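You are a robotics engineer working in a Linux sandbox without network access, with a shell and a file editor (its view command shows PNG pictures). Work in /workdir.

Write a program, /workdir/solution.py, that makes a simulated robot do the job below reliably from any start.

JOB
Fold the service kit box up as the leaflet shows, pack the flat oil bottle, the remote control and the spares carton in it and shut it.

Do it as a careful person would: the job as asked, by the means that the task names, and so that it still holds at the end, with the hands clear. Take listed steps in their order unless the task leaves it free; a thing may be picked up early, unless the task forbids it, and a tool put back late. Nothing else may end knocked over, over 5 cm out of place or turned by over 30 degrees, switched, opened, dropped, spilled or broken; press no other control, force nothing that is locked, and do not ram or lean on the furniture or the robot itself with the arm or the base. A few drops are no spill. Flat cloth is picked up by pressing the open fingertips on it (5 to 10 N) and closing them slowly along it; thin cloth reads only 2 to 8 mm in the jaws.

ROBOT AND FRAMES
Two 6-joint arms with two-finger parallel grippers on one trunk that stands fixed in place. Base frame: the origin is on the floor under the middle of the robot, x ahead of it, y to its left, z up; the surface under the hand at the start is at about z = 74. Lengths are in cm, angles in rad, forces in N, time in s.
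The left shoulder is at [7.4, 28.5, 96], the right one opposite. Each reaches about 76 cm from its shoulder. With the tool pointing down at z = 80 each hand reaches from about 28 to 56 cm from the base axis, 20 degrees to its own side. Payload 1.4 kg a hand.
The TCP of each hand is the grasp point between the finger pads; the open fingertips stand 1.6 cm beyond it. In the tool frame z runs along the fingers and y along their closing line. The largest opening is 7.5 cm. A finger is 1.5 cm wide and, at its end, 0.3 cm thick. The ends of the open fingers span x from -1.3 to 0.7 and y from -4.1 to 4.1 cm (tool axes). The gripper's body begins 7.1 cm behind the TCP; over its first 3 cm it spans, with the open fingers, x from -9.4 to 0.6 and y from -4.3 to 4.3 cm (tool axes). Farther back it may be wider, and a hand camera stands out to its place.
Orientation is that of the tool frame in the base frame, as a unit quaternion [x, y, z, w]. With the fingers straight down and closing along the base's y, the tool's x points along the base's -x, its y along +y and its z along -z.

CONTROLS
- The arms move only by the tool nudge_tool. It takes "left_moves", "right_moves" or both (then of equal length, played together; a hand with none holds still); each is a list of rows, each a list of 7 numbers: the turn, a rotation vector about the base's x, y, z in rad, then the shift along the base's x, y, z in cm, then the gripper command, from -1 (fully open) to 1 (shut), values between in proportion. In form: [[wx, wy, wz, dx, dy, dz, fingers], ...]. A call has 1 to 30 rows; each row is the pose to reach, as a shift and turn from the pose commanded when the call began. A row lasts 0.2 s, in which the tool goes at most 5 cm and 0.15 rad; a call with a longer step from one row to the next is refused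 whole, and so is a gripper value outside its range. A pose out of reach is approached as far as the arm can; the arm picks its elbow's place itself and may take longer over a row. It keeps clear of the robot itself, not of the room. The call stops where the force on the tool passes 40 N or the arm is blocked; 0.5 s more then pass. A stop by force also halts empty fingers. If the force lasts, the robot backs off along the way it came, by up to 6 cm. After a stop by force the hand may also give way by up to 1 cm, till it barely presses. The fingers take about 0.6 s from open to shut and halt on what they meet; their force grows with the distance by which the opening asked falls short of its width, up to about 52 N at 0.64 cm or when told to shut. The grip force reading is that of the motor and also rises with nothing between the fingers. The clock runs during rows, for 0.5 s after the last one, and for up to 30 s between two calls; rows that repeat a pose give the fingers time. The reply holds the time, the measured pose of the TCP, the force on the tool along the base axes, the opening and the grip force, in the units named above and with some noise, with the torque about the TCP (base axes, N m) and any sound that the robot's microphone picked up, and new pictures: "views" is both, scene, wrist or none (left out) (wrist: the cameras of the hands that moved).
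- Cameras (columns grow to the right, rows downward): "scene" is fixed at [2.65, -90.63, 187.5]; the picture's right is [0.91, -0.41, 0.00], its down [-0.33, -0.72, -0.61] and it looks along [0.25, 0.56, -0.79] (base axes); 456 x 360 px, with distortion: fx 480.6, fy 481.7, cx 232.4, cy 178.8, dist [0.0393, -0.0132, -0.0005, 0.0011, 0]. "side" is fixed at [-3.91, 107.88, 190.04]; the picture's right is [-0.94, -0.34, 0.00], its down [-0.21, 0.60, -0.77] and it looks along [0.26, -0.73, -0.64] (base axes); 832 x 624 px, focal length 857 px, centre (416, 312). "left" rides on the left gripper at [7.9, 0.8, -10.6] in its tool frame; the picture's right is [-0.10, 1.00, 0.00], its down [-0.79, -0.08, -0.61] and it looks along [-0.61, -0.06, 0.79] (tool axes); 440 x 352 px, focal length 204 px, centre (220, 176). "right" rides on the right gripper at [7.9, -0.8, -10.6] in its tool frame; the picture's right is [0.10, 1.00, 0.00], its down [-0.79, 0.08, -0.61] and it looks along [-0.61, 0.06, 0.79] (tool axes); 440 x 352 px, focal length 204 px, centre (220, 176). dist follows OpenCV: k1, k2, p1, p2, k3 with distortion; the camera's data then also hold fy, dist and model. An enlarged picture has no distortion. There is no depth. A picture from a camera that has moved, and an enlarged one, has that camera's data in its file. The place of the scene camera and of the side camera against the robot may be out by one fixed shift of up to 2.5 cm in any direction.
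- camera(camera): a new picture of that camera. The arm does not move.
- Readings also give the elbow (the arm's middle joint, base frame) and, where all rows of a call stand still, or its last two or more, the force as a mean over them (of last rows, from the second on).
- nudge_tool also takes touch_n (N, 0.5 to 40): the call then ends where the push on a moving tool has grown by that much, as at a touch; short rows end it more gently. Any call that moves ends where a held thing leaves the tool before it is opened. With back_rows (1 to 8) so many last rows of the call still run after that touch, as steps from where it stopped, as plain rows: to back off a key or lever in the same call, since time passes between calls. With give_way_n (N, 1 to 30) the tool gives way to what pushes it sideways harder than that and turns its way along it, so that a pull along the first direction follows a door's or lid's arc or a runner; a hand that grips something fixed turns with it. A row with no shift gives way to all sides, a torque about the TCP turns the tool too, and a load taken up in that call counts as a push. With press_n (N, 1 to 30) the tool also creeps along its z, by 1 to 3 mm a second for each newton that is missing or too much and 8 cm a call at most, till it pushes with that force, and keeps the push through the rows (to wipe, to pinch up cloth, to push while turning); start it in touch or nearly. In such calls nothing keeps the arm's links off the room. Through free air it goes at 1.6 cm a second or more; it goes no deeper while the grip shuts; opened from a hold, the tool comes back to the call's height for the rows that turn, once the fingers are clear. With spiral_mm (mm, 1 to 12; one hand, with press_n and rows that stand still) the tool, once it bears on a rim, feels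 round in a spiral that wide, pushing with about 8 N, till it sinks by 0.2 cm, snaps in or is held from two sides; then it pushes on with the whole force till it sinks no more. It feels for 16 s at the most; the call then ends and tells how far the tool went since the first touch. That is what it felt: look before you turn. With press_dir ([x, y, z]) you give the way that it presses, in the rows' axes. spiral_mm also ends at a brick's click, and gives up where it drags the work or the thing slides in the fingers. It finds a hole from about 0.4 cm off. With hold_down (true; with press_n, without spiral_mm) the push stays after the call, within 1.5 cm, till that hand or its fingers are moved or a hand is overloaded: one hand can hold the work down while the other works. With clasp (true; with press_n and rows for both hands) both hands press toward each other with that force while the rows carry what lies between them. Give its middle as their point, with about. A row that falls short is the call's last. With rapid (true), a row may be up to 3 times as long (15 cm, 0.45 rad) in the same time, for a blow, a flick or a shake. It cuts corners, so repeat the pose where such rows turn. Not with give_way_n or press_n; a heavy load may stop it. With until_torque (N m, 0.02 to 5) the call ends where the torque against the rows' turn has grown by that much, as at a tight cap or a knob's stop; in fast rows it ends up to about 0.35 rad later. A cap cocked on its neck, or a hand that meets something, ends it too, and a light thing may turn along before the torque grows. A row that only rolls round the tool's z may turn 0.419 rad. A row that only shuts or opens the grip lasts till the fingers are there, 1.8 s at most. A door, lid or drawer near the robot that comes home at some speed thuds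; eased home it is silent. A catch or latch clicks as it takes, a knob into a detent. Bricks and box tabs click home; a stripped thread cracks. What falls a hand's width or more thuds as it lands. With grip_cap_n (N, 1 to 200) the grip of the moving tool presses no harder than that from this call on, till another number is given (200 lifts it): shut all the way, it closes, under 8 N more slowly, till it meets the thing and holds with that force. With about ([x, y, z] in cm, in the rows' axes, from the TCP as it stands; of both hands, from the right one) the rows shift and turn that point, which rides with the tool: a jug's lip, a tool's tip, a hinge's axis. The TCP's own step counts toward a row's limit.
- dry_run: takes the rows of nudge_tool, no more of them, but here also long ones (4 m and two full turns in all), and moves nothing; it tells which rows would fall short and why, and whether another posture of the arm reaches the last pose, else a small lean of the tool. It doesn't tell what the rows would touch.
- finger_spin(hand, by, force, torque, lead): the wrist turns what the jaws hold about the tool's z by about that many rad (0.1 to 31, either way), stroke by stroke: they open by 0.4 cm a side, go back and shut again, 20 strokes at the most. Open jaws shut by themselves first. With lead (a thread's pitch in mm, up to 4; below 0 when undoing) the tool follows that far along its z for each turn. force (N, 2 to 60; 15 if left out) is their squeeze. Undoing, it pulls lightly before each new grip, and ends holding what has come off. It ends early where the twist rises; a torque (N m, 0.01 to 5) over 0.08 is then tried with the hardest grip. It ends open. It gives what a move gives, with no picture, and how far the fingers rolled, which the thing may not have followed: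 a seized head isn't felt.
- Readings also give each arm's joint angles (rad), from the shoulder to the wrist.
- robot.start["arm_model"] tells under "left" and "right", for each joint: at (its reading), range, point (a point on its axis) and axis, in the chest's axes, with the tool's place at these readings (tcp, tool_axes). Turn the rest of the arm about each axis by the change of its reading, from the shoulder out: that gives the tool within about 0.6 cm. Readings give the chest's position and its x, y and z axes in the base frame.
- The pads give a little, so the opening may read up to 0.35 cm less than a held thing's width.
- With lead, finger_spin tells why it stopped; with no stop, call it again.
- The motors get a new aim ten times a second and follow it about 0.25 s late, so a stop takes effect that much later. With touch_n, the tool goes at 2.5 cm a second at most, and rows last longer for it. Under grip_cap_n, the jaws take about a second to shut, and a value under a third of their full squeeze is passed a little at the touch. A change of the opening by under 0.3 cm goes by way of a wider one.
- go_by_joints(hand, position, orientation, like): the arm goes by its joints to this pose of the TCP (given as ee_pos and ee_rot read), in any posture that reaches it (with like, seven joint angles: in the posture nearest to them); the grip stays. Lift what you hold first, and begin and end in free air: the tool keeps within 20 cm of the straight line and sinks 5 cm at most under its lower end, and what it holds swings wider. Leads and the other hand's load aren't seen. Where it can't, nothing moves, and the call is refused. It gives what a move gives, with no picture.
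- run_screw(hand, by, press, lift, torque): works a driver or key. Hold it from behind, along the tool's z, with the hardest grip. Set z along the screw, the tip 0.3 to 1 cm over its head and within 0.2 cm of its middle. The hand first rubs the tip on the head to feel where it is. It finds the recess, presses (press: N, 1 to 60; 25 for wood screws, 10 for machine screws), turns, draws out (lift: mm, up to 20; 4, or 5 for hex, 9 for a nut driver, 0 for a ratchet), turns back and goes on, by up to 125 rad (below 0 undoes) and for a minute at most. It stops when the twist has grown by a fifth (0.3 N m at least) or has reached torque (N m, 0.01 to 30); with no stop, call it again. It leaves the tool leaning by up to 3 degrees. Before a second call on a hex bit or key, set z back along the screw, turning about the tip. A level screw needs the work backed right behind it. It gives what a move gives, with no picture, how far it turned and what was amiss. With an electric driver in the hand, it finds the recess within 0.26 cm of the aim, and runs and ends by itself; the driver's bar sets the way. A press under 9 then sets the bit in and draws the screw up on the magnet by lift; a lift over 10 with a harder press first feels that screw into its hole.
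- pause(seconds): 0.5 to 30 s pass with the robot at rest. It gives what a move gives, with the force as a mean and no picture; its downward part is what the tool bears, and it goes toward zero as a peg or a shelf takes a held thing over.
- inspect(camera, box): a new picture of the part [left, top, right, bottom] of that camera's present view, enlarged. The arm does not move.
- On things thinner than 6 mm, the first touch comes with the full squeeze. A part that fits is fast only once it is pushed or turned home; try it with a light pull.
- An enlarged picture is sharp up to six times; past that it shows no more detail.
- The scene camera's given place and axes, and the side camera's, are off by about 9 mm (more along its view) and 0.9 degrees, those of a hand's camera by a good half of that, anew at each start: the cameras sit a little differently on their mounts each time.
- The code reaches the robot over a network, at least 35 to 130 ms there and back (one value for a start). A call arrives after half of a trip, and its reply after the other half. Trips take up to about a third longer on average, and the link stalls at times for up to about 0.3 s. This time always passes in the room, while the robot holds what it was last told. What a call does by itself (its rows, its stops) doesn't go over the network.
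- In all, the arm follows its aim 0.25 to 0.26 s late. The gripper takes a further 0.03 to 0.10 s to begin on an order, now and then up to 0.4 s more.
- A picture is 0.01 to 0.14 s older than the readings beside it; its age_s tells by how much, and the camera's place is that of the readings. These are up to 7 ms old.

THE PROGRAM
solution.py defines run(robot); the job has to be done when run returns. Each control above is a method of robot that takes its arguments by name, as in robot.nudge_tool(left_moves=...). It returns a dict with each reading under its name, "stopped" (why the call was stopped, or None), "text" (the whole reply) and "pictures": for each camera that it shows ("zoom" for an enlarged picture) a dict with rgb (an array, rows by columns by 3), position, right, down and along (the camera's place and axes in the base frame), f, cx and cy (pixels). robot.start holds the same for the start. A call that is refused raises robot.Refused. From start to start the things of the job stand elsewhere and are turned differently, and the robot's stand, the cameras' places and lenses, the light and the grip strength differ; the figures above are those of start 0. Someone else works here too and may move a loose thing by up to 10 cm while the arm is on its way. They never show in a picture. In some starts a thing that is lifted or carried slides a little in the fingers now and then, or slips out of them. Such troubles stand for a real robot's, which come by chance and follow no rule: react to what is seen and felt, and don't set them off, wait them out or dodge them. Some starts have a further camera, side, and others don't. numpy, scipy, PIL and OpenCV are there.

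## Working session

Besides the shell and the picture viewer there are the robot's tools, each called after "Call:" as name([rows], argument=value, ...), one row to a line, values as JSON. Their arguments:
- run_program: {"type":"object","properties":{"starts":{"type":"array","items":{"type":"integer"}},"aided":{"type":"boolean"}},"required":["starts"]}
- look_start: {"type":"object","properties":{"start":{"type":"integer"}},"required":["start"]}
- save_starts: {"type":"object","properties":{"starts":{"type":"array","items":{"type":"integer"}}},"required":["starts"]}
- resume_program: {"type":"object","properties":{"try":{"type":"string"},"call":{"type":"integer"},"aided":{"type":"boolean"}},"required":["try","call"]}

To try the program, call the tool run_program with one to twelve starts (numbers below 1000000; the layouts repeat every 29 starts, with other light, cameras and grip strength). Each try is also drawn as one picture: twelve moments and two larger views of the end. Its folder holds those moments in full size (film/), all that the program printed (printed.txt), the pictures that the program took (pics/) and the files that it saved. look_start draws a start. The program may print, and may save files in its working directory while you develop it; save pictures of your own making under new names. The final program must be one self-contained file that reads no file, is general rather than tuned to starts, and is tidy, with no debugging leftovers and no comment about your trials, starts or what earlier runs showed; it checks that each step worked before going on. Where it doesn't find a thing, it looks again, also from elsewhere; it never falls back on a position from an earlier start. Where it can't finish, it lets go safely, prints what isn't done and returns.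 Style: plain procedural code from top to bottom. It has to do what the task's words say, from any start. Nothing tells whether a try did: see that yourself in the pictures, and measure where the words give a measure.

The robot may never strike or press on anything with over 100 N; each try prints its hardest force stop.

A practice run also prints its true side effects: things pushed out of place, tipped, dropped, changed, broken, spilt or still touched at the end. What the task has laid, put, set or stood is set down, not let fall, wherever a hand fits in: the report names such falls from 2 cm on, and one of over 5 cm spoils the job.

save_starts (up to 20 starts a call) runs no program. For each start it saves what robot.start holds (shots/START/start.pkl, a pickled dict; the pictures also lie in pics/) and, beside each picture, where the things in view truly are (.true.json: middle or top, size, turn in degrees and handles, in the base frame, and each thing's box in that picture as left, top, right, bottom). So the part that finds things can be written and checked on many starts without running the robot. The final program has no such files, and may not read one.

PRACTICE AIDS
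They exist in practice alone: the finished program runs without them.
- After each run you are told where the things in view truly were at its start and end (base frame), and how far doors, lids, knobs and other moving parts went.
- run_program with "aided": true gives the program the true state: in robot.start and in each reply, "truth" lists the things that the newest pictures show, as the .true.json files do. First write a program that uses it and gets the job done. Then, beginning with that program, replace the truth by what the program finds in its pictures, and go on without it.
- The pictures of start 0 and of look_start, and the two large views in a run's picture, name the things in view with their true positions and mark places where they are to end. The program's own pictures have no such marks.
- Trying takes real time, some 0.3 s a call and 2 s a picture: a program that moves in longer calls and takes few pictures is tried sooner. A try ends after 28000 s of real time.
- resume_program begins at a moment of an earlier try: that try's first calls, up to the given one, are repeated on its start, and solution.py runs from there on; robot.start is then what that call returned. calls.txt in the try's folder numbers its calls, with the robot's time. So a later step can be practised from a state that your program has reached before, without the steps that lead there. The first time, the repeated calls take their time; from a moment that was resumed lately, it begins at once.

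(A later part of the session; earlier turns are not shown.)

View /workdir/tmp/a.png

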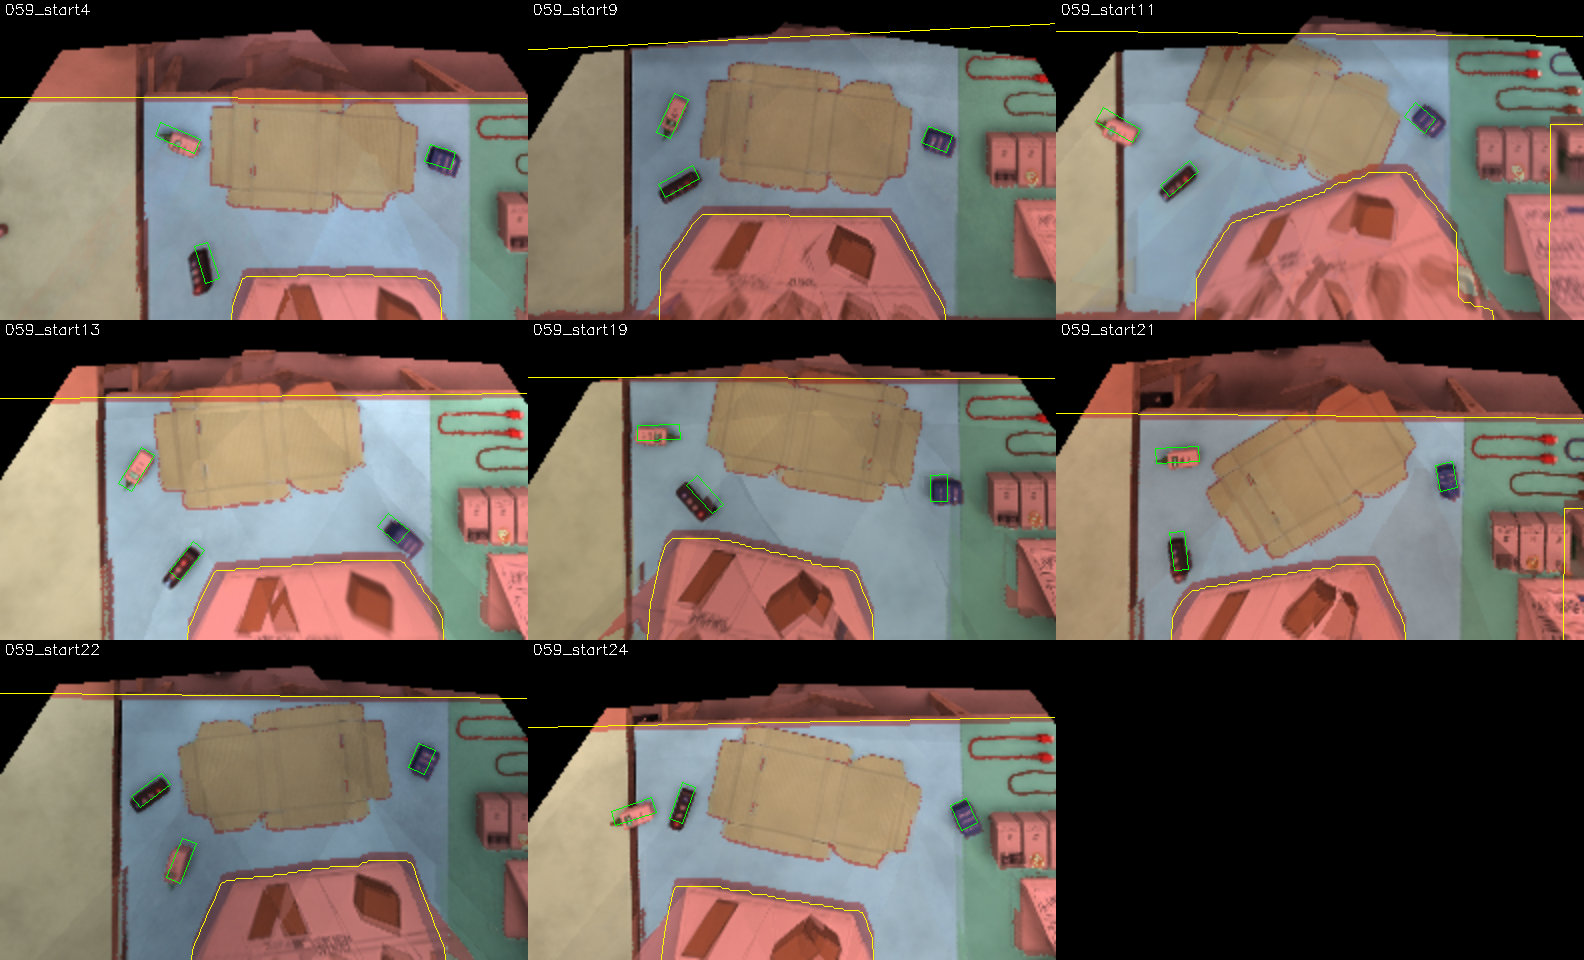

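```bash
cd /workdir; wc -l dev/p*.py dev/d0.py dev/e*.py; cat dev/p1_arm.py
```

```text
   254 dev/p1_arm.py
    86 dev/p2_box.py
   366 dev/p2_see.py
   409 dev/p3_setup.py
   401 dev/p4_fold.py
   287 dev/p5_pack.py
    75 dev/p6_job.py
    12 dev/prof.py
   130 dev/d0.py
     2 dev/e0.py
     5 dev/e1.py
    19 dev/e2.py
    20 dev/ev_find.py
    23 dev/ev_item.py
    32 dev/ev_track.py
  2121 total
"""Fold the service kit box, pack it and shut it."""
import itertools
import re

import cv2
import numpy as np
from scipy.ndimage import map_coordinates, median_filter, minimum_filter
from scipy.spatial.distance import cdist
from scipy.spatial.transform import Rotation

HANDS = ('left', 'right')
OTHER = {'left': 'right', 'right': 'left'}
X, Y, Z = np.eye(3)
DEG = np.pi / 180

# Everything the program has learnt so far in this run.
S = {}


class Trouble(Exception):
    """A step that could not be finished."""


# ---------------------------------------------------------------- geometry

def vec(*v):
    return np.array(v, float)


def unit(v):
    return np.asarray(v, float) / np.linalg.norm(v)


def turn(axis, angle=1.0):
    """Rotation matrix of the rotation vector axis * angle."""
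    return cv2.Rodrigues(np.asarray(axis, float) * angle)[0]


def rotvec(R):
    return Rotation.from_matrix(R).as_rotvec()


def cross(a, b):
    """Cross product of two vectors, or of two lists of them."""
    return a[..., [1, 2, 0]] * b[..., [2, 0, 1]] - a[..., [2, 0, 1]] * b[..., [1, 2, 0]]


def tool_axes(along, closing):
    """Tool orientation from the way the fingers point and their closing line."""
    z = unit(along)
    y = unit(closing - z * np.dot(closing, z))
    return np.column_stack([cross(y, z), y, z])


# ---------------------------------------------------------------- the arms

SHOULDER = {'left': vec(6, 30, 96), 'right': vec(6, -30, 96)}
UPPER, FORE, CRANK, WRIST = 26.4, 25.22, 0.2402, 7.4
HAND = vec(4.45, 0, 16.63)
LOW = vec(-2.58, -1.53, 0.04, -1.53, 0.04, -2.05)
HIGH = vec(2.58, 2.05, 3.05, 1.53, 3.10, 2.05)
FRICTION = vec(4, 13, 9, 6, 6, 6) / 1000     # rad by which a joint trails its command
BACKLASH = 0.0022                            # rad by which a link trails its motor
SAG = vec(0, 0.5, 2, 3, 2, 0) / 1000           # rad per N m between motor and link
STIFF = vec(80, 80, 80, 10, 10, 10)          # N m per rad
TIP = 1.6
OPEN = 7.5


def chain(hand, q):
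    """TCP, tool axes, and a point and the axis of each joint."""
    R1 = turn(Z, q[0])
    p2 = SHOULDER[hand] + 2 * R1[:, 0]
    lean = lambda a: R1[:, 0] * np.sin(a) + Z * np.cos(a)
    p3 = p2 + UPPER * lean(q[1])
    p4 = p3 + FORE * lean(q[1] + q[2] - CRANK)
    R4 = R1 @ turn(Y, q[1] + q[2] + q[3])
    p5 = p4 + WRIST * R4[:, 2]
    R = R4 @ turn(X, q[4] - np.pi / 2) @ turn(Z, q[5])
    return (p5 + R @ HAND, R, np.array([SHOULDER[hand], p2, p3, p4, p5, p5]),
            np.array([Z, R1[:, 1], R1[:, 1], R1[:, 1], R4[:, 0], R[:, 2]]))


def solve_arm(hand, p, R):
    """Joint angles for a tool pose, and the room left to the limits (below 0: out of reach)."""
    w = p - R @ HAND - SHOULDER[hand]
    q1 = np.arctan2(w[1], w[0])
    L = turn(Z, -q1) @ R
    pitch = np.arctan2(L[0, 2], L[2, 2]) % (2 * np.pi)
    M = turn(Y, -pitch) @ L
    r, z = np.hypot(w[0], w[1]) - 2 - WRIST * np.sin(pitch), w[2] - WRIST * np.cos(pitch)
    c = (r * r + z * z - UPPER ** 2 - FORE ** 2) / (2 * UPPER * FORE)
    bend = np.arccos(np.clip(c, -1, 1))
    q2 = np.arctan2(r, z) - np.arctan2(FORE * np.sin(bend), UPPER + FORE * np.cos(bend))
    q = vec(q1, q2, bend + CRANK, pitch - q2 - bend - CRANK,
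            np.arctan2(-M[1, 2], M[2, 2]) + np.pi / 2, np.arctan2(-M[0, 1], M[0, 0]))
    return q, min((q - LOW).min(), (HIGH - q).min(), 2 * (0.98 - c))


def read_joints(hand, reply):
    """The six joint readings, both arms in the right arm's senses of turn."""
    q = np.array(reply[hand + '_joint angles'], float)[[0, 1, 3, 4, 5, 6]]
    return q if hand == 'right' else q * vec(-1, 1, 1, 1, -1, -1) + vec(0, 0, 0, 0, np.pi, 0)


def torques(hand, q, goal):
    """Joint torques (N m) of a goal's force, which acts e cm from between the fingertips along their line."""
    p, R, at, axes = chain(hand, q)
    return (cross(p + R @ vec(0, goal['e'], TIP) - at, goal['f']) * axes).sum(1) / 100


def weight_torques(hand, q):
    p, R, at, axes = chain(hand, q)
    links = [(1, (at[1] + at[2]) / 2, 14.4), (2, (at[2] + at[3]) / 2, 9.6), (3, (at[3] + at[4]) / 2, 4.6),
             (4, at[4], 3.9), (5, at[4] + 6.5 * R[:, 2], 6.9)]
    return sum((cross(c - at, -n * Z) * axes).sum(1) * (np.arange(6) <= j) for j, c, n in links) / 100


def link_shift(hand, q, sense, goal):
    """How far the links stand from their motors' readings, apart from the fixed offsets."""
    return SAG * (weight_torques(hand, q) - torques(hand, q, goal)) - BACKLASH * sense


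def link_angles(hand):
    """Present joint readings with sag and backlash, but without the fixed offsets."""
    q = read_joints(hand, S['reply'])
    return q + link_shift(hand, q, S['sense'][hand], S['goal'][hand])


def hand_pose(hand):
    """Best knowledge of where the point between the fingertips is, and of the tool's axes."""
    p, R = chain(hand, link_angles(hand) + S['est'][hand][:6])[:2]
    return p + TIP * R[:, 2], R


def call(name, **args):
    reply = getattr(S['robot'], name)(**args)
    if 'left_joint angles' in reply:
        S['reply'] = reply
    return reply


def start_arms(robot):
    S.update(robot=robot, reply=robot.start, cmd={}, goal={}, sense={}, trim={}, want={})
    for hand in HANDS:
        S['sense'][hand], S['trim'][hand] = np.zeros(6), np.zeros(6)
        S['goal'][hand] = {'f': np.zeros(3), 'w': OPEN, 'e': 0.0}
        resume_from_readings(hand)


def resume_from_readings(hand):
    reply = S['reply']
    S['cmd'][hand] = vec(*reply[hand + '_ee_pos']), Rotation.from_quat(reply[hand + '_ee_rot']).as_matrix()
    S['want'][hand] = read_joints(hand, reply)
    S['trim'][hand] = np.zeros(6)
    S['goal'][hand] = {**S['goal'][hand], 'f': np.zeros(3)}
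    S['goal'][hand]['p'], S['goal'][hand]['R'] = hand_pose(hand)


def motor_angles(hand, goal, sense):
    """Joint readings at which the fingertips are truly at the goal."""
    q, room = solve_arm(hand, goal['p'] - TIP * goal['R'][:, 2], goal['R'])
    q = q - S['est'][hand][:6]
    return q - link_shift(hand, q, sense, goal), room


def blend(a, b, share):
    out = {k: a[k] + share * (b[k] - a[k]) for k in 'pfwe'}
    out['R'] = turn(rotvec(b['R'] @ a['R'].T), share) @ a['R']
    return out


def move(step=2.0, still=1, views=None, **args):
    """Lead one or both hands through goals: dicts of the fingertips' place p, the tool's axes R,
    the opening w and the force f to push with. What a goal leaves out stays as it was."""
    ways = {h: args.pop(h) for h in HANDS if h in args}
    ways = {h: w if isinstance(w, list) else [w] for h, w in ways.items()}
    goals = {h: [S['goal'][h]] for h in ways}
    for i in range(max(map(len, ways.values()))):
        legs = {h: (goals[h][-1], {**goals[h][-1], **(w[i] if i < len(w) else {})}) for h, w in ways.items()}
        n = max(max(np.linalg.norm(b['p'] - a['p']) / step, np.linalg.norm(rotvec(b['R'] @ a['R'].T)) / 0.11,
                    np.linalg.norm(b['f'] - a['f']) / 4, abs(b['w'] - a['w']) / 2.5) for a, b in legs.values())
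        n = max(1, int(np.ceil(n - 1e-6)))
        for h, (a, b) in legs.items():
            goals[h] += [blend(a, b, (k + 1) / n) for k in range(n)]
    rows = {h: [] for h in ways}
    for h in ways:
        sense, before = S['sense'][h], motor_angles(h, goals[h][0], 0)[0]
        for goal in goals[h][1:] + goals[h][-1:] * still:
            q, room = motor_angles(h, goal, 0)
            if room < -0.02:
                raise Trouble('the %s hand cannot reach %s' % (h, np.round(goal['p'], 1)))
            sense, before = np.clip(sense + (q - before) / 0.003, -1, 1), q
            q = q + BACKLASH * sense
            aim = q + FRICTION * sense + torques(h, q, goal) / STIFF + S['trim'][h]
            rows[h].append((goal, sense, q, chain(h, np.clip(aim, LOW + vec(0, 0, 0.3, 0, 0, 0), HIGH))[:2]))
    return play(rows, views, args)


def play(rows, views, args, again=2):
    """Send the rows in calls of 30, with rows put in where a step would be too long.
    A stop lets both hands go slack: a hand that held the card down does so again, and work on the card goes on."""
    last = {h: S['cmd'][h] for h in rows}
    fine = {h: [] for h in rows}
    for row in zip(*rows.values()):
        row = dict(zip(rows, row))
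        steps = {h: (r[3][0] - last[h][0], rotvec(r[3][1] @ last[h][1].T)) for h, r in row.items()}
        n = 1 + int(max(max(np.linalg.norm(d) / 4.9, np.linalg.norm(w) / 0.147) for d, w in steps.values()))
        for h, (d, w) in steps.items():
            fine[h] += [row[h][:3] + ((last[h][0] + d * k / n, turn(w, k / n) @ last[h][1]),) for k in range(1, n + 1)]
            last[h] = row[h][3]
    total = len(next(iter(fine.values())))
    for first in range(0, total, 30):
        more = {'views': views} if views and first + 30 >= total else {}
        for h in fine:
            p0, R0 = S['cmd'][h]
            part = fine[h][first:first + 30]
            more[h + '_moves'] = [[*rotvec(R @ R0.T).tolist(), *(p - p0).tolist(),
                                   float(np.clip(1 - 2 * goal['w'] / OPEN, -1, 1))] for goal, _, _, (p, R) in part]
            S['goal'][h], S['sense'][h], S['want'][h], S['cmd'][h] = part[-1]
        reply = call('nudge_tool', **args, **more)
        if reply['stopped']:
            goals, S['astray'] = dict(S['goal']), True
            for h in HANDS:
                resume_from_readings(h)
            for h in HANDS:
                if h not in fine and goals[h]['f'].any() and again:
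                    move(**{h: goals[h]})
            row = re.search(r'row (\d+)', reply['stopped'])
            row = first + int(row.group(1)) - 1 if row else first
            let_slip = 'held thing' in reply['stopped'] and not S.get('carrying')
            if again > 0 and (let_slip or any(way[row][0]['f'].any() for way in fine.values())):
                return play({h: way[row:] + way[-1:] for h, way in fine.items()}, views, args, again - (0.5 if let_slip else 2))
            break
    return reply


def miss(hand):
    """From the goal to where the fingertips are."""
    return hand_pose(hand)[0] - S['goal'][hand]['p']


def settle(*hands, within=0.12, views=None):
    """In free air: correct the command until the fingertips are at their goal."""
    for _ in range(3):
        off = [h for h in hands if np.linalg.norm(miss(h)) > within]
        if not off:
            break
        for h in off:
            short = S['want'][h] - read_joints(h, S['reply'])
            sense = np.where(np.abs(short) > 0.002, np.sign(short), S['sense'][h])
            S['trim'][h] = np.clip(S['trim'][h] + 0.7 * short * (sense * S['sense'][h] > 0.5), -0.03, 0.03)
            S['sense'][h] = sense
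        move(**{h: {} for h in off})
```

```bash
cd /workdir; cat dev/p2_box.py; cat dev/p2_see.py
```

```text
# ---------------------------------------------------------------- the box

CARD = 0.3
# name: parent, a point of the crease, its axis, outline (cm, on the flat blank; y towards the lid)
PANELS = {
    'base': (None, None, None, [(-10.15, -8.15), (10.15, -8.15), (10.15, 8.15), (-10.15, 8.15)]),
    'front': ('base', (0, -8.15), -X, [(-10.35, -8.15), (-10.35, -12.97), (10.35, -12.97), (10.35, -8.15)]),
    'top': ('front', (0, -12.97), -X, [(-9.9, -12.97), (-9.9, -13.66), (9.9, -13.66), (9.9, -12.97)]),
    'inner': ('top', (0, -13.66), -X, [(-9.9, -13.66), (-9.7, -18.3), (-7.4, -18.3), (-7.25, -18.6), (-4.1, -18.6),
                                       (-3.95, -18.3), (3.95, -18.3), (4.1, -18.6), (7.25, -18.6), (7.4, -18.3),
                                       (9.7, -18.3), (9.9, -13.66)]),
    'back': ('base', (0, 8.15), X, [(10.2, 8.15), (10.2, 12.95), (-10.2, 12.95), (-10.2, 8.15)]),
    'lid': ('back', (0, 12.95), X, [(9.75, 12.95), (9.75, 28.27), (-9.75, 28.27), (-9.75, 12.95)]),
    'flap': ('lid', (0, 28.27), X, [(9.2, 28.27), (8.05, 32.19), (-8.05, 32.19), (-9.2, 28.27)]),
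}
for side, sign in (('+', 1), ('-', -1)):
    for name, parent, point, axis, outline in (
            ('side', 'base', (10.15, 0), -sign * Y, [(10.15, -7.85), (14.97, -7.85), (14.97, 7.85), (10.15, 7.85)]),
            ('ear', 'side' + side, (0, -7.82), -X,
             [(10.55, -7.82), (10.55, -13.8), (13.85, -13.8), (14.85, -12.1), (14.85, -7.82)]),
            ('rear', 'side' + side, (0, 7.82), X,
             [(14.85, 7.82), (14.85, 11.6), (13.85, 13.35), (10.55, 13.35), (10.55, 7.82)]),
            ('wing', 'lid', (9.7, 0), -sign * Y,
             [(9.7, 13.5), (10.8, 13.7), (12, 14.8), (13, 16.4), (13.75, 18), (13.75, 26), (9.7, 27.6)])):
        PANELS[name + side] = (parent, (sign * point[0], point[1]), axis, [(sign * x, y) for x, y in outline[::sign]])
CREASES = list(PANELS)[1:]


OUTLINES = [np.c_[panel[3], np.zeros(len(panel[3]))] for panel in PANELS.values()]


def outline_points():
    """Points all round each panel: the panel's number, the point, and the outward direction there."""
    found = []
    for k, outline in enumerate(OUTLINES):
        for a, b in zip(outline, np.roll(outline, -1, 0)):
            length = np.linalg.norm(b - a)
            found += [(k, *(a + share * (b - a)), *cross(b - a, Z) / length)
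                      for share in np.linspace(0.12, 0.88, int(length * 1.6)) if length > 1.5]
    found = np.array(found)
    return found[:, 0].astype(int), found[:, 1:4], found[:, 4:]


EDGE_PANEL, EDGE_POINT, EDGE_OUT = outline_points()


def box_frame(est=None):
    """Middle of the base's underside, and the box's axes."""
    box = (est or S['est'])['box']
    return vec(box[0], box[1], (est or S['est'])['table'][0]), turn(Z, box[2])


def on_box(x, y, z=0.0):
    origin, axes = box_frame()
    return origin + axes @ vec(x, y, z)


def box_dir(x, y, z=0.0):
    return box_frame()[1] @ vec(x, y, z)


def angle(name):
    return S['est'][name][0] / DEG


def with_angles(angles):
    """The estimates with some creases at other angles (degrees)."""
    return {**S['est'], **{name: vec(a * DEG) for name, a in angles.items()}}


def expect(angles):
    S['est'] = with_angles(angles)


def panel_frames(est):
    """For each panel the rotation and shift from the flat blank to the base frame."""
    origin, axes = box_frame(est)
    frames = {'base': (axes, origin + Z * CARD / 2)}
    for name in CREASES:
        parent, point, axis, _ = PANELS[name]
        R, t = frames[parent]
        fold = turn(axis, est[name][0])
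        frames[name] = R @ fold, t + R @ (vec(*point, 0) - fold @ vec(*point, 0))
    return frames


# ---------------------------------------------------------------- seeing

MAP_X, MAP_Y = np.arange(10, 90, 0.5), np.arange(-70, 62, 0.5)
FINGERTIP = vec(0.47, 3.9, 1.57)
# How far a hand's joint readings and its camera's mount may be out; and, from picture to picture,
# how far the joints wander and by how many pixels the blur makes the card grow.
ARM_DOUBT = vec(0.012, 0.02, 0.025, 0.04, 0.04, 0.04, 0.5, 0.25, 0.5, 0.007, 0.007, 0.005)
PLAY = vec(0.001, 0.0015, 0.002, 0.0025, 0.002, 0.0025, 0.3)


def start_estimates(start):
    S['est'] = {'box': np.zeros(3), 'table': vec(74), 'left': np.zeros(12), 'right': np.zeros(12),
                **{name: np.zeros(1) for name in CREASES}}
    S.update(mount={}, items={}, felt={}, dip={}, far=np.full(len(MAP_Y), 200.0))
    for hand in HANDS:
        R = Rotation.from_quat(start[hand + '_ee_rot']).as_matrix()
        pic = start['pictures'][hand]
        S['mount'][hand] = (R.T @ (vec(*pic['position']) - start[hand + '_ee_pos']),
                            R.T @ np.column_stack([pic['right'], pic['down'], pic['along']]))


def mount(hand, est):
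    at, axes = S['mount'][hand]
    return at + est[hand][6:9], turn(est[hand][9:]) @ axes


def camera_pose(view, est, play=None):
    hand, play = view['hand'], view['play'] if play is None else play
    p, R = chain(hand, view['q'] + est[hand][:6] + play[:6])[:2]
    at, axes = mount(hand, est)
    return p + R @ at, R @ axes


def project(view, pose, points):
    local = (points - pose[0]) @ pose[1]
    return view['f'] * local[..., :2] / np.maximum(local[..., 2:], 0.5) + view['centre']


def onto_level(view, pixels, z):
    """Where the lines of sight through some pixels meet the level z."""
    at, axes = camera_pose(view, S['est'])
    rays = np.c_[(pixels - view['centre']) / view['f'], np.ones(len(pixels))] @ axes.T
    return at + rays * (z - at[2]) / np.minimum(rays[:, 2:], -0.05)


def sample(image, pixels, order=1, **args):
    return map_coordinates(image, [pixels[..., 1], pixels[..., 0]], order=order, **args)


def fill(image, pixels, value):
    cv2.fillPoly(image, [np.int32(np.clip(pixels, -9000, 9000) * 16)], value, cv2.LINE_8, 4)


def ramp(value, low, high):
    """-1 at low and beyond it, 1 at high and beyond it."""
    return np.clip(2 * (value - low) / (high - low) - 1, -1, 1)


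def take_view(hand, pic):
    """A hand's picture with what is needed to place its camera. Light, warmth (red over blue) and green are
    logarithms; they are 0 for a grey, as the gripper is, that is as bright as the blue mat."""
    view = {'hand': hand, 'q': link_angles(hand), 'play': np.zeros(7), 'rgb': pic['rgb'], 'f': pic['f'],
            'centre': vec(pic['cx'], pic['cy']) - 0.5}
    rgb = cv2.GaussianBlur(pic['rgb'].astype(np.float32), (0, 0), 0.6) + 2
    rgb /= rgb[290:330, 150:290].mean((0, 1))
    red, green, blue = np.log(rgb).transpose(2, 0, 1)
    view.update(warm=red - blue, green=green - (red + blue) / 2, light=(red + green + blue) / 3)
    mat = (np.abs(view['warm'] + 0.25) < 0.12) & (np.abs(view['green'] - 0.02) < 0.07) & (view['light'] > 0.9)
    view['light'] -= np.median(view['light'][mat]) if mat.sum() > 500 else 1.5
    view['brown'] = (rgb[..., 0] - rgb[..., 2]) / np.exp(np.median(np.log(rgb[..., 1]) - view['light']))
    fingers, half = np.zeros(mat.shape, np.uint8), S['reply'][hand + '_grip_width'] / 2
    fingers[262:] = 1
    slices = [[(x, y, TIP - h) for x in (0.6, -0.5 - 0.87 * h) for y in (half, half + thick)]
              for h, thick in ((0, 0.25), (2, 0.55), (4.5, 1.5), (7, 2.2), (9, 2.3))]
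    for a, b, sign in [(a, b, sign) for a, b in zip(slices, slices[1:]) for sign in (1, -1)]:
        pixels = project(view, mount(hand, S['est']), np.array(a + b) * (1, sign, 1))
        fill(fingers, cv2.convexHull(np.float32(pixels))[:, 0], 1)
    view['clear'] = 1 - cv2.dilate(fingers, None, iterations=3)
    return view


def climb(score, x, steps, halvings):
    """Go uphill from x, one unknown at a time, in ever smaller steps."""
    best = score(x)
    for size in 0.5 ** np.arange(halvings + 1):
        for _ in range(8):
            before = best
            for step in np.r_[np.diag(steps), -np.diag(steps)] * size:
                value = score(x + step)
                if value > best:
                    best, x = value, x + step
            if best == before:
                break
    return best, x


def paint(view, pose, frames):
    """A picture of the box's model, three times enlarged, in which each panel shows its number plus one;
    and for each such number how bright the panel should be: 1 if it faces up, -1 if it stands."""
    image = np.zeros([3 * n for n in view['warm'].shape], np.uint8)
    corners = [outline @ R.T + t for outline, (R, t) in zip(OUTLINES, frames)]
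    for k in np.argsort([c[:, 2].mean() for c in corners]):
        fill(image, 3 * project(view, pose, corners[k]) + 1, int(k) + 1)
    return image, ramp(vec(0, *[R[2, 2] * np.sign(R[:, 2] @ (pose[0] - t)) for R, t in frames]), 0.3, 0.9)


def cover(views, est):
    """How well the model covers the card in the pictures, and is bright and dark where that is."""
    frames, total = list(panel_frames(est).values()), 0
    for view in views:
        if 'card' not in view:
            card = ramp(view['warm'], 0.1, 0.33) * view['clear'] * ((view['light'] > -1) | (view['warm'] > 0.2))
            view['card'] = np.dstack([card, (card > 0) * ramp(view['light'], -0.65, -0.3)])[::2, ::2].reshape(-1, 2)
        image, bright = paint(view, camera_pose(view, est), frames)
        image = image[1::6, 1::6].ravel()
        card, light = view['card'][image > 0].T
        total += card.sum() + 0.3 * light @ bright[image[image > 0]]
    return total


def edge_frames(est):
    frames = list(panel_frames(est).values())
    return frames, np.array([f[0] for f in frames])[EDGE_PANEL], np.array([f[1] for f in frames])[EDGE_PANEL]


def match_edges(view, est, play, reach):
    """For the outline points that should show, against the bench or against card in another light, the place nearby
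    where the picture has such an edge. Returns their numbers, places on the blank, pixels, the edges' normals and
    whether they are against the bench; and how many points find their edge on the spot, less those that don't."""
    pose = camera_pose(view, est, play)
    frames, R, t = edge_frames(est)
    image, bright = paint(view, pose, frames)
    seen_at = lambda points: project(view, pose, np.einsum('nij,nj->ni', R, points) + t)
    at = seen_at(EDGE_POINT)
    along = seen_at(EDGE_POINT + 0.1 * cross(Z, EDGE_OUT)) - at
    normal = np.c_[-along[:, 1], along[:, 0]] / (np.linalg.norm(along, axis=1)[:, None] + 1e-9)
    normal *= np.sign(((seen_at(EDGE_POINT + 0.1 * EDGE_OUT) - at) * normal).sum(1))[:, None]
    within, beyond = (sample(image, 3 * (at + d * normal) + 1, 0) for d in (-1, 1.5))
    contrast = bright[EDGE_PANEL + 1] - bright[beyond]
    k = np.flatnonzero((within == EDGE_PANEL + 1) & ((beyond == 0) | (np.abs(contrast) > 1)) & (sample(view['clear'], at, 0) > 0))
    # A cut face that is in sight is dark: it belongs to a dark panel's picture, but only half to a bright one's.
    sight = np.einsum('nji,nj->ni', R, pose[0] - t) - EDGE_POINT
    face = np.where((sight * EDGE_OUT).sum(1) > 0, np.where(bright[EDGE_PANEL + 1] > 0, 0, -1), 1) * np.sign(sight[:, 2])
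    points = EDGE_POINT + np.outer(face, Z) * CARD / 2
    outer, normal, offsets = beyond[k] == 0, normal[k], np.arange(-reach - 1, reach + 1.01, 0.25)
    line = seen_at(points)[k, None] + normal[:, None] * offsets[:, None]
    values = np.where(outer[:, None], sample(view['brown'], line, mode='nearest'),
                      0.6 * np.sign(contrast[k, None]) * np.exp(sample(view['light'], line, mode='nearest')))
    drop = (values[:, :-8] - values[:, 8:]) * sample(view['clear'], line, 0)[:, 4:-4]
    best = drop.argmax(1)
    good = (drop.max(1) > 0.08) & (best > 0) & (best < drop.shape[1] - 1)
    votes = good * np.exp(-0.35 * (offsets[best + 4] - outer * play[6]) ** 2) - np.where(outer, 0.4, 0.15)
    return (k[good], points[k[good]], line[good, best[good] + 4], normal[good], outer[good]), votes


def adjust(views, doubt, reaches, play_doubt, extra=None):
    """Fit the estimates named in doubt (name: standard deviations), and each view's play, to the edges in the views.
    Returns for each view the share of the outline points that agree."""
    prior, names = S['est'], list(doubt)
    scale = np.concatenate([doubt[n] for n in names] + [play_doubt] * len(views))
    cuts = np.cumsum([len(doubt[n]) for n in names])

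    def unpack(x):
        parts = np.split(x * scale, cuts)
        return {**prior, **{n: prior[n] + d for n, d in zip(names, parts)}}, parts[-1].reshape(-1, 7)

    def errors(x, only=None):
        est, plays = unpack(x)
        _, R, t = edge_frames(est)
        out = []
        for i, (view, play, (k, points, pixels, normal, outer)) in enumerate(zip(views, plays, matches)):
            if only in (None, i):
                seen = project(view, camera_pose(view, est, play), np.einsum('nij,nj->ni', R[k], points) + t[k])
            out.append(((seen - pixels) * normal).sum(1) + outer * play[6] if only in (None, i) else now[i])
        return out + [extra(est) if extra else np.zeros(0)]

    x = np.r_[np.zeros(cuts[-1]), np.concatenate([view['play'] / play_doubt for view in views])]
    for reach in reaches:
        est, plays = unpack(x)
        matches, votes = zip(*[match_edges(view, est, play, reach) for view, play in zip(views, plays)])
        now = errors(x)
        e = np.concatenate(now)
        J = np.column_stack([np.concatenate(errors(x + 1e-3 * d, (k - cuts[-1]) // 7 if k >= cuts[-1] else None)) - e
                             for k, d in enumerate(np.eye(len(x)))]) / 1e-3
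        noise, edge, dx = max(0.5, reach / 5), np.arange(len(e)) < len(e) - len(now[-1]), np.zeros(len(x))
        for _ in range(6):
            weight = np.where(edge, 0.2 / (noise ** 2 + (e + J @ dx) ** 2), 1)
            dx = -np.linalg.solve(J.T @ (J * weight[:, None]) + np.eye(len(x)), J.T @ (weight * e) + x)
        x = x + dx
    S['est'], plays = unpack(x)
    for view, play in zip(views, plays):
        view['play'] = play
    return np.array([(v > 0).sum() / (len(v) + 10) for v in votes])


def find_fingertips(hand, views):
    """Pixels of the two open fingertips, from pictures with different things behind them."""
    grey = np.median([v['rgb'].astype(np.float32).mean(2) for v in views], 0)
    found = []
    for sign in (-1, 1):
        u, v = np.int32(project(views[0], S['mount'][hand], FINGERTIP * vec(1, sign, 1)))
        patch = cv2.resize(grey[v - 16:v + 24, u - 20:u + 20], None, fx=5, fy=5, interpolation=cv2.INTER_CUBIC)
        dark = (patch < (np.percentile(patch[-40:], 15) + np.median(patch[:60])) / 2).astype(np.uint8)
        labels = cv2.connectedComponents(cv2.morphologyEx(dark, cv2.MORPH_OPEN, np.ones((7, 7))))[1]
        rows, cols = np.nonzero(labels == np.bincount(labels[-1][labels[-1] > 0], minlength=2).argmax())
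        top = rows.min()
        found.append(vec(u - 20 + (cols[rows < top + 8].mean() - 2) / 5, v - 16 + (top - 2.5) / 5))
    return np.array(found)


def calibrate(views):
    """Joint offsets, camera mounts and the blank's place from pictures of the flat blank."""
    tips = {h: find_fingertips(h, [v for v in views if v['hand'] == h]) for h in HANDS}

    def tip_errors(est):
        both = np.array([FINGERTIP * vec(1, -1, 1), FINGERTIP])
        return np.concatenate([(project(views[0], mount(h, est), both) - tips[h]).ravel() / 0.4 for h in HANDS])

    doubt = {'box': vec(2.5, 2.5, 0.07), 'table': vec(0.3), 'left': ARM_DOUBT, 'right': ARM_DOUBT}
    return adjust(views, doubt, (36, 28, 22, 16, 12, 8, 5, 3, 2), PLAY, tip_errors)


# The panels that a step bends together, and angles (degrees) at which it may have left them.
OUTCOMES = {name: ([name], [[a] for a in range(0, 111, 5)]) for name in CREASES}
OUTCOMES['front'] = (['front', 'top', 'inner'], [(0, 0, 0), (0, 10, 0), (0, 20, 0), (20, 10, 0), (32, 12, 3), (42, 12, 5), (52, 33, 70),
                                                 (50, 33, 25), (55, 45, 40), (75, 60, 50), (90, 79, 100)])
OUTCOMES['lid'] = (['back', 'lid', 'flap'], [(*pair, flap) for flap in (45, 65, 87) for pair in
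                                             ((0, 0), (12, 0), (24, 0), (40, 0), (50, 20), (52, 42), (65, 60), (80, 75), (89, 92))])
OUTCOMES[None] = ([], [])


def track(views, name):
    """Bring the box's place and its creases' angles up to date; name is the panel that was last worked on.
    Returns for each view the share of the outline that is where it should be."""
    worked, outcomes = OUTCOMES[name]
    if name in ('side+', 'side-') and angle('ear' + name[-1]) < 30:
        worked = [name, 'ear' + name[-1], 'rear' + name[-1]]
        outcomes = [(a, ear, ear) for a in range(0, 101, 5) for ear in (0, -14, -30) if a > 50 or not ear]
    now = vec(*map(angle, worked))
    doubt = {n: vec(DEG * (5 if angle(n) > 3 or 'ear' in n and angle('side' + n[-1]) > 30 else 0.3)) for n in CREASES}
    doubt['box'] = vec(0.6, 0.6, 0.03)

    def score(angles):
        est = with_angles(dict(zip(worked, angles)))
        return cover(views, est) + 4 * sum(match_edges(view, est, view['play'], 2)[1].sum() for view in views)

    for size, reaches in ((3, (9, 6, 4, 3)), (0.75, (6, 4, 3, 2))):
        box = climb(lambda box: cover(views, {**S['est'], 'box': box}), S['est']['box'], size * vec(1, 1, 0.05), 3)[1]
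        S['est'] = {**S['est'], 'box': box}
        adjust(views, {'box': doubt['box']}, reaches, 2 * PLAY)
        if worked:
            first = max([now] + [vec(*outcome) for outcome in outcomes], key=score)
            steps = vec(*[4 if n in ('top', 'lid') else 8 for n in worked])
            now = climb(lambda angles: score(angles) - 3 * (((angles - first) / steps) ** 2).sum(), first, steps, 1)[1]
            expect(dict(zip(worked, now)))
    return adjust(views, {**doubt, **{n: vec(DEG * (2 if n == 'top' else 6)) for n in worked}}, (4, 3, 2.5, 2), 2 * PLAY)


def from_above(view, image, height=0.0):
    """A picture laid out over the map of the bench, at a height above it; 0 where nothing is seen."""
    cells = np.stack(np.meshgrid(MAP_X, MAP_Y, S['est']['table'] + height, indexing='ij'), -1)[:, :, 0]
    return sample(np.float32(image * view['clear']), project(view, camera_pose(view, S['est']), cells))


def peak(values):
    i, j = np.unravel_index(values.argmax(), values.shape)
    return vec(MAP_X[i], MAP_Y[j])


def find_blank(views):
    """The flat blank's place: the largest patch of card, turned the way in which the outline fits it best."""
    card = sum(from_above(view, ramp(view['warm'], 0.22, 0.36)) for view in views)
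    middle, start, found = peak(cv2.GaussianBlur(card, (0, 0), 14)), S['est'], []
    place = lambda x: {**start, 'box': np.r_[x[:2] - 6 * turn(Z, x[2])[:2, 1], x[2]]}
    for half in (0, np.pi):
        score = lambda x: cover(views, place(x))
        x = max((np.r_[middle, half + a] for a in np.arange(-1.5, 1.6, 0.25)), key=score)
        S['est'] = place(climb(score, x, vec(4, 4, 0.12), 2)[1])
        agree = adjust([dict(view) for view in views], {'box': vec(2, 2, 0.05), 'left': ARM_DOUBT, 'right': ARM_DOUBT},
                       (20, 15, 11, 8, 5, 3, 2), PLAY)
        found.append((agree.mean(), S['est']))
    agree, est = max(found, key=lambda f: f[0])
    S['_fb'] = [f[0] for f in found]
    S['est'] = est if agree > 0.4 else start
    return agree > 0.4


def first_along_x(cells):
    """For each y of the map the least x whose cell is set."""
    return np.where(cells.any(0), MAP_X[cells.argmax(0)], 200.0)


def map_bench(views):
    """Where the bench begins, how far the leaflet stands at each y, and where the bench is bare."""
    def share(test):
        return sum(from_above(v, test(v['warm'], v['green'], v['light'])) for v in views) / np.maximum(seen, 0.5)

    seen = sum(from_above(view, 1) for view in views)
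    blue = share(lambda warm, green, light: (np.abs(warm + 0.25) < 0.13) & (np.abs(green - 0.02) < 0.08) & (light > -0.7))
    green = share(lambda warm, green, light: (np.abs(warm + 0.15) < 0.15) & (np.abs(green - 0.19) < 0.1) & (light > -0.9))
    brown = share(lambda warm, green, light: (np.abs(warm - 0.35) < 0.2) & (np.abs(green - 0.05) < 0.08) & (light > -0.5))
    white = share(lambda warm, green, light: (np.abs(warm - 0.02) < 0.12) & (np.abs(green) < 0.08) & (light > -0.3))
    front = first_along_x(cv2.erode(np.uint8(blue + green > 0.45), None, iterations=2) > 0) - 1
    front = front[(np.abs(MAP_Y) < 45) & (front < front.min() + 6)]
    S['edge'] = np.percentile(front, 35)
    leaflet = (white > 0.55) & (cv2.blur(white, (25, 25), anchor=(12, 0)) > 0.45) & (MAP_X[:, None] > S['edge'] + 15)
    far = first_along_x(leaflet)
    far[green[np.minimum(np.searchsorted(MAP_X, far), len(MAP_X)) - 6, np.arange(len(far))] > 0.5] = 200
    S['far'] = minimum_filter(median_filter(np.where(np.abs(MAP_Y) < 45, far, 200), 13), 13)
    S['free'] = (blue + green + brown > 0.6) & (MAP_X[:, None] > S['edge'] + 1) & (MAP_X[:, None] < S['far'] - 2)
    S['_maps'] = blue, green, brown, white


# name: width, length, height, the length of its plain body, how far from that body's middle a patch is greener
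# (or less green) than the opposite spot, and its place in the box
ITEMS = {'oil bottle': (3.8, 10.7, 2.0, 7.5, 1.6, (-5.9, 0)),
         'remote control': (3.6, 9.6, 1.7, 9.6, 3.1, (5.9, 0)),
         'spares carton': (4.4, 6.6, 2.0, 6.6, 0, (0, 3))}


def colour_of(name, view):
    """1 where a picture has the colour of a thing (white, black or blue), and -1 where it hasn't."""
    warm, green, light = view['warm'], view['green'], view['light']
    tests = {'oil bottle': [ramp(np.abs(warm - 0.02), 0.21, 0.11), ramp(light, -0.75, -0.4), ramp(green, 0.16, 0.08)],
             'remote control': [ramp(light, -0.25, -0.65), ramp(warm, 0.35, 0.15), ramp(warm, -0.6, -0.35)],
             'spares carton': [ramp(warm, -0.33, -0.6)]}
    return np.min(tests[name], 0) * view['clear']


def find_item(name, views, near=None):
    """A thing's pose (x, y, turn) from the view that shows it best, or None."""
    width, length, height, body, mark, _ = ITEMS[name]
    grid = np.stack(np.meshgrid(*[np.arange(-8, 8.1, 0.25)] * 2, [0], indexing='ij'), -1)[:, :, 0]

    def stencil(points, slant=np.zeros(3)):
        """Weights that sum to 0.5 over the body, seen at a slant, and to -0.5 over a band round it."""
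        out = np.min([(np.abs(points + share * slant)[..., :2] - (width / 2, body / 2)).max(-1) for share in (-0.5, 0, 0.5)], 0)
        weights = np.tanh(-out / 0.5) * (out < 1.8)
        return weights / 2 / np.where(weights > 0, weights[weights > 0].sum(), -weights[weights < 0].sum())

    def read(image, pose, points, z):
        return sample(image, project(view, camera, points @ turn(Z, pose[2]).T + vec(*pose[:2], S['est']['table'][0] + z)))

    allowed = (MAP_X[:, None] > S['edge']) & (MAP_X[:, None] < S['far'] + 3)
    if near is not None:
        allowed &= np.hypot(MAP_X[:, None] - near[0], MAP_Y - near[1]) < 14
    turns, best = np.arange(0, np.pi, np.pi / 12), (0.3, None)
    for view in views:
        colour, camera = colour_of(name, view), camera_pose(view, S['est'])
        flat = from_above(view, colour, height / 2)
        fits = np.max([cv2.filter2D(flat, -1, stencil(grid[::2, ::2] @ turn(Z, a))) for a in turns], 0) * allowed
        while fits.max() > 0.3:
            x, y = peak(fits)
            fits *= np.hypot(MAP_X[:, None] - x, MAP_Y - y) > 6
            sight = vec(x, y, S['est']['table'][0]) - camera[0]
            score = lambda pose: (stencil(grid, height * sight @ turn(Z, pose[2]) / sight[2]) * read(colour, pose, grid, height / 2)).sum()
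            fit, pose = climb(score, max((vec(x, y, a) for a in turns), key=score), vec(0.4, 0.4, 0.1), 3)
            ends = [read(view['green'], pose, grid[30:35, 30:35] + way * mark * Y, height).mean() for way in (1, -1)]
            fit *= np.interp(abs(ends[0] - ends[1]), (0.02, 0.07), (0.4, 1)) if mark else 1
            fit *= 0.7 - 0.3 * unit(sight)[2]
            pose[:2] += np.sign(ends[0] - ends[1]) * (length - body) / 2 * turn(Z, pose[2])[:2, 1]
            S['_c'].append((fit, ends, pose, view))
            best = max(best, (fit, pose), key=lambda f: f[0])
    return best[1]
```

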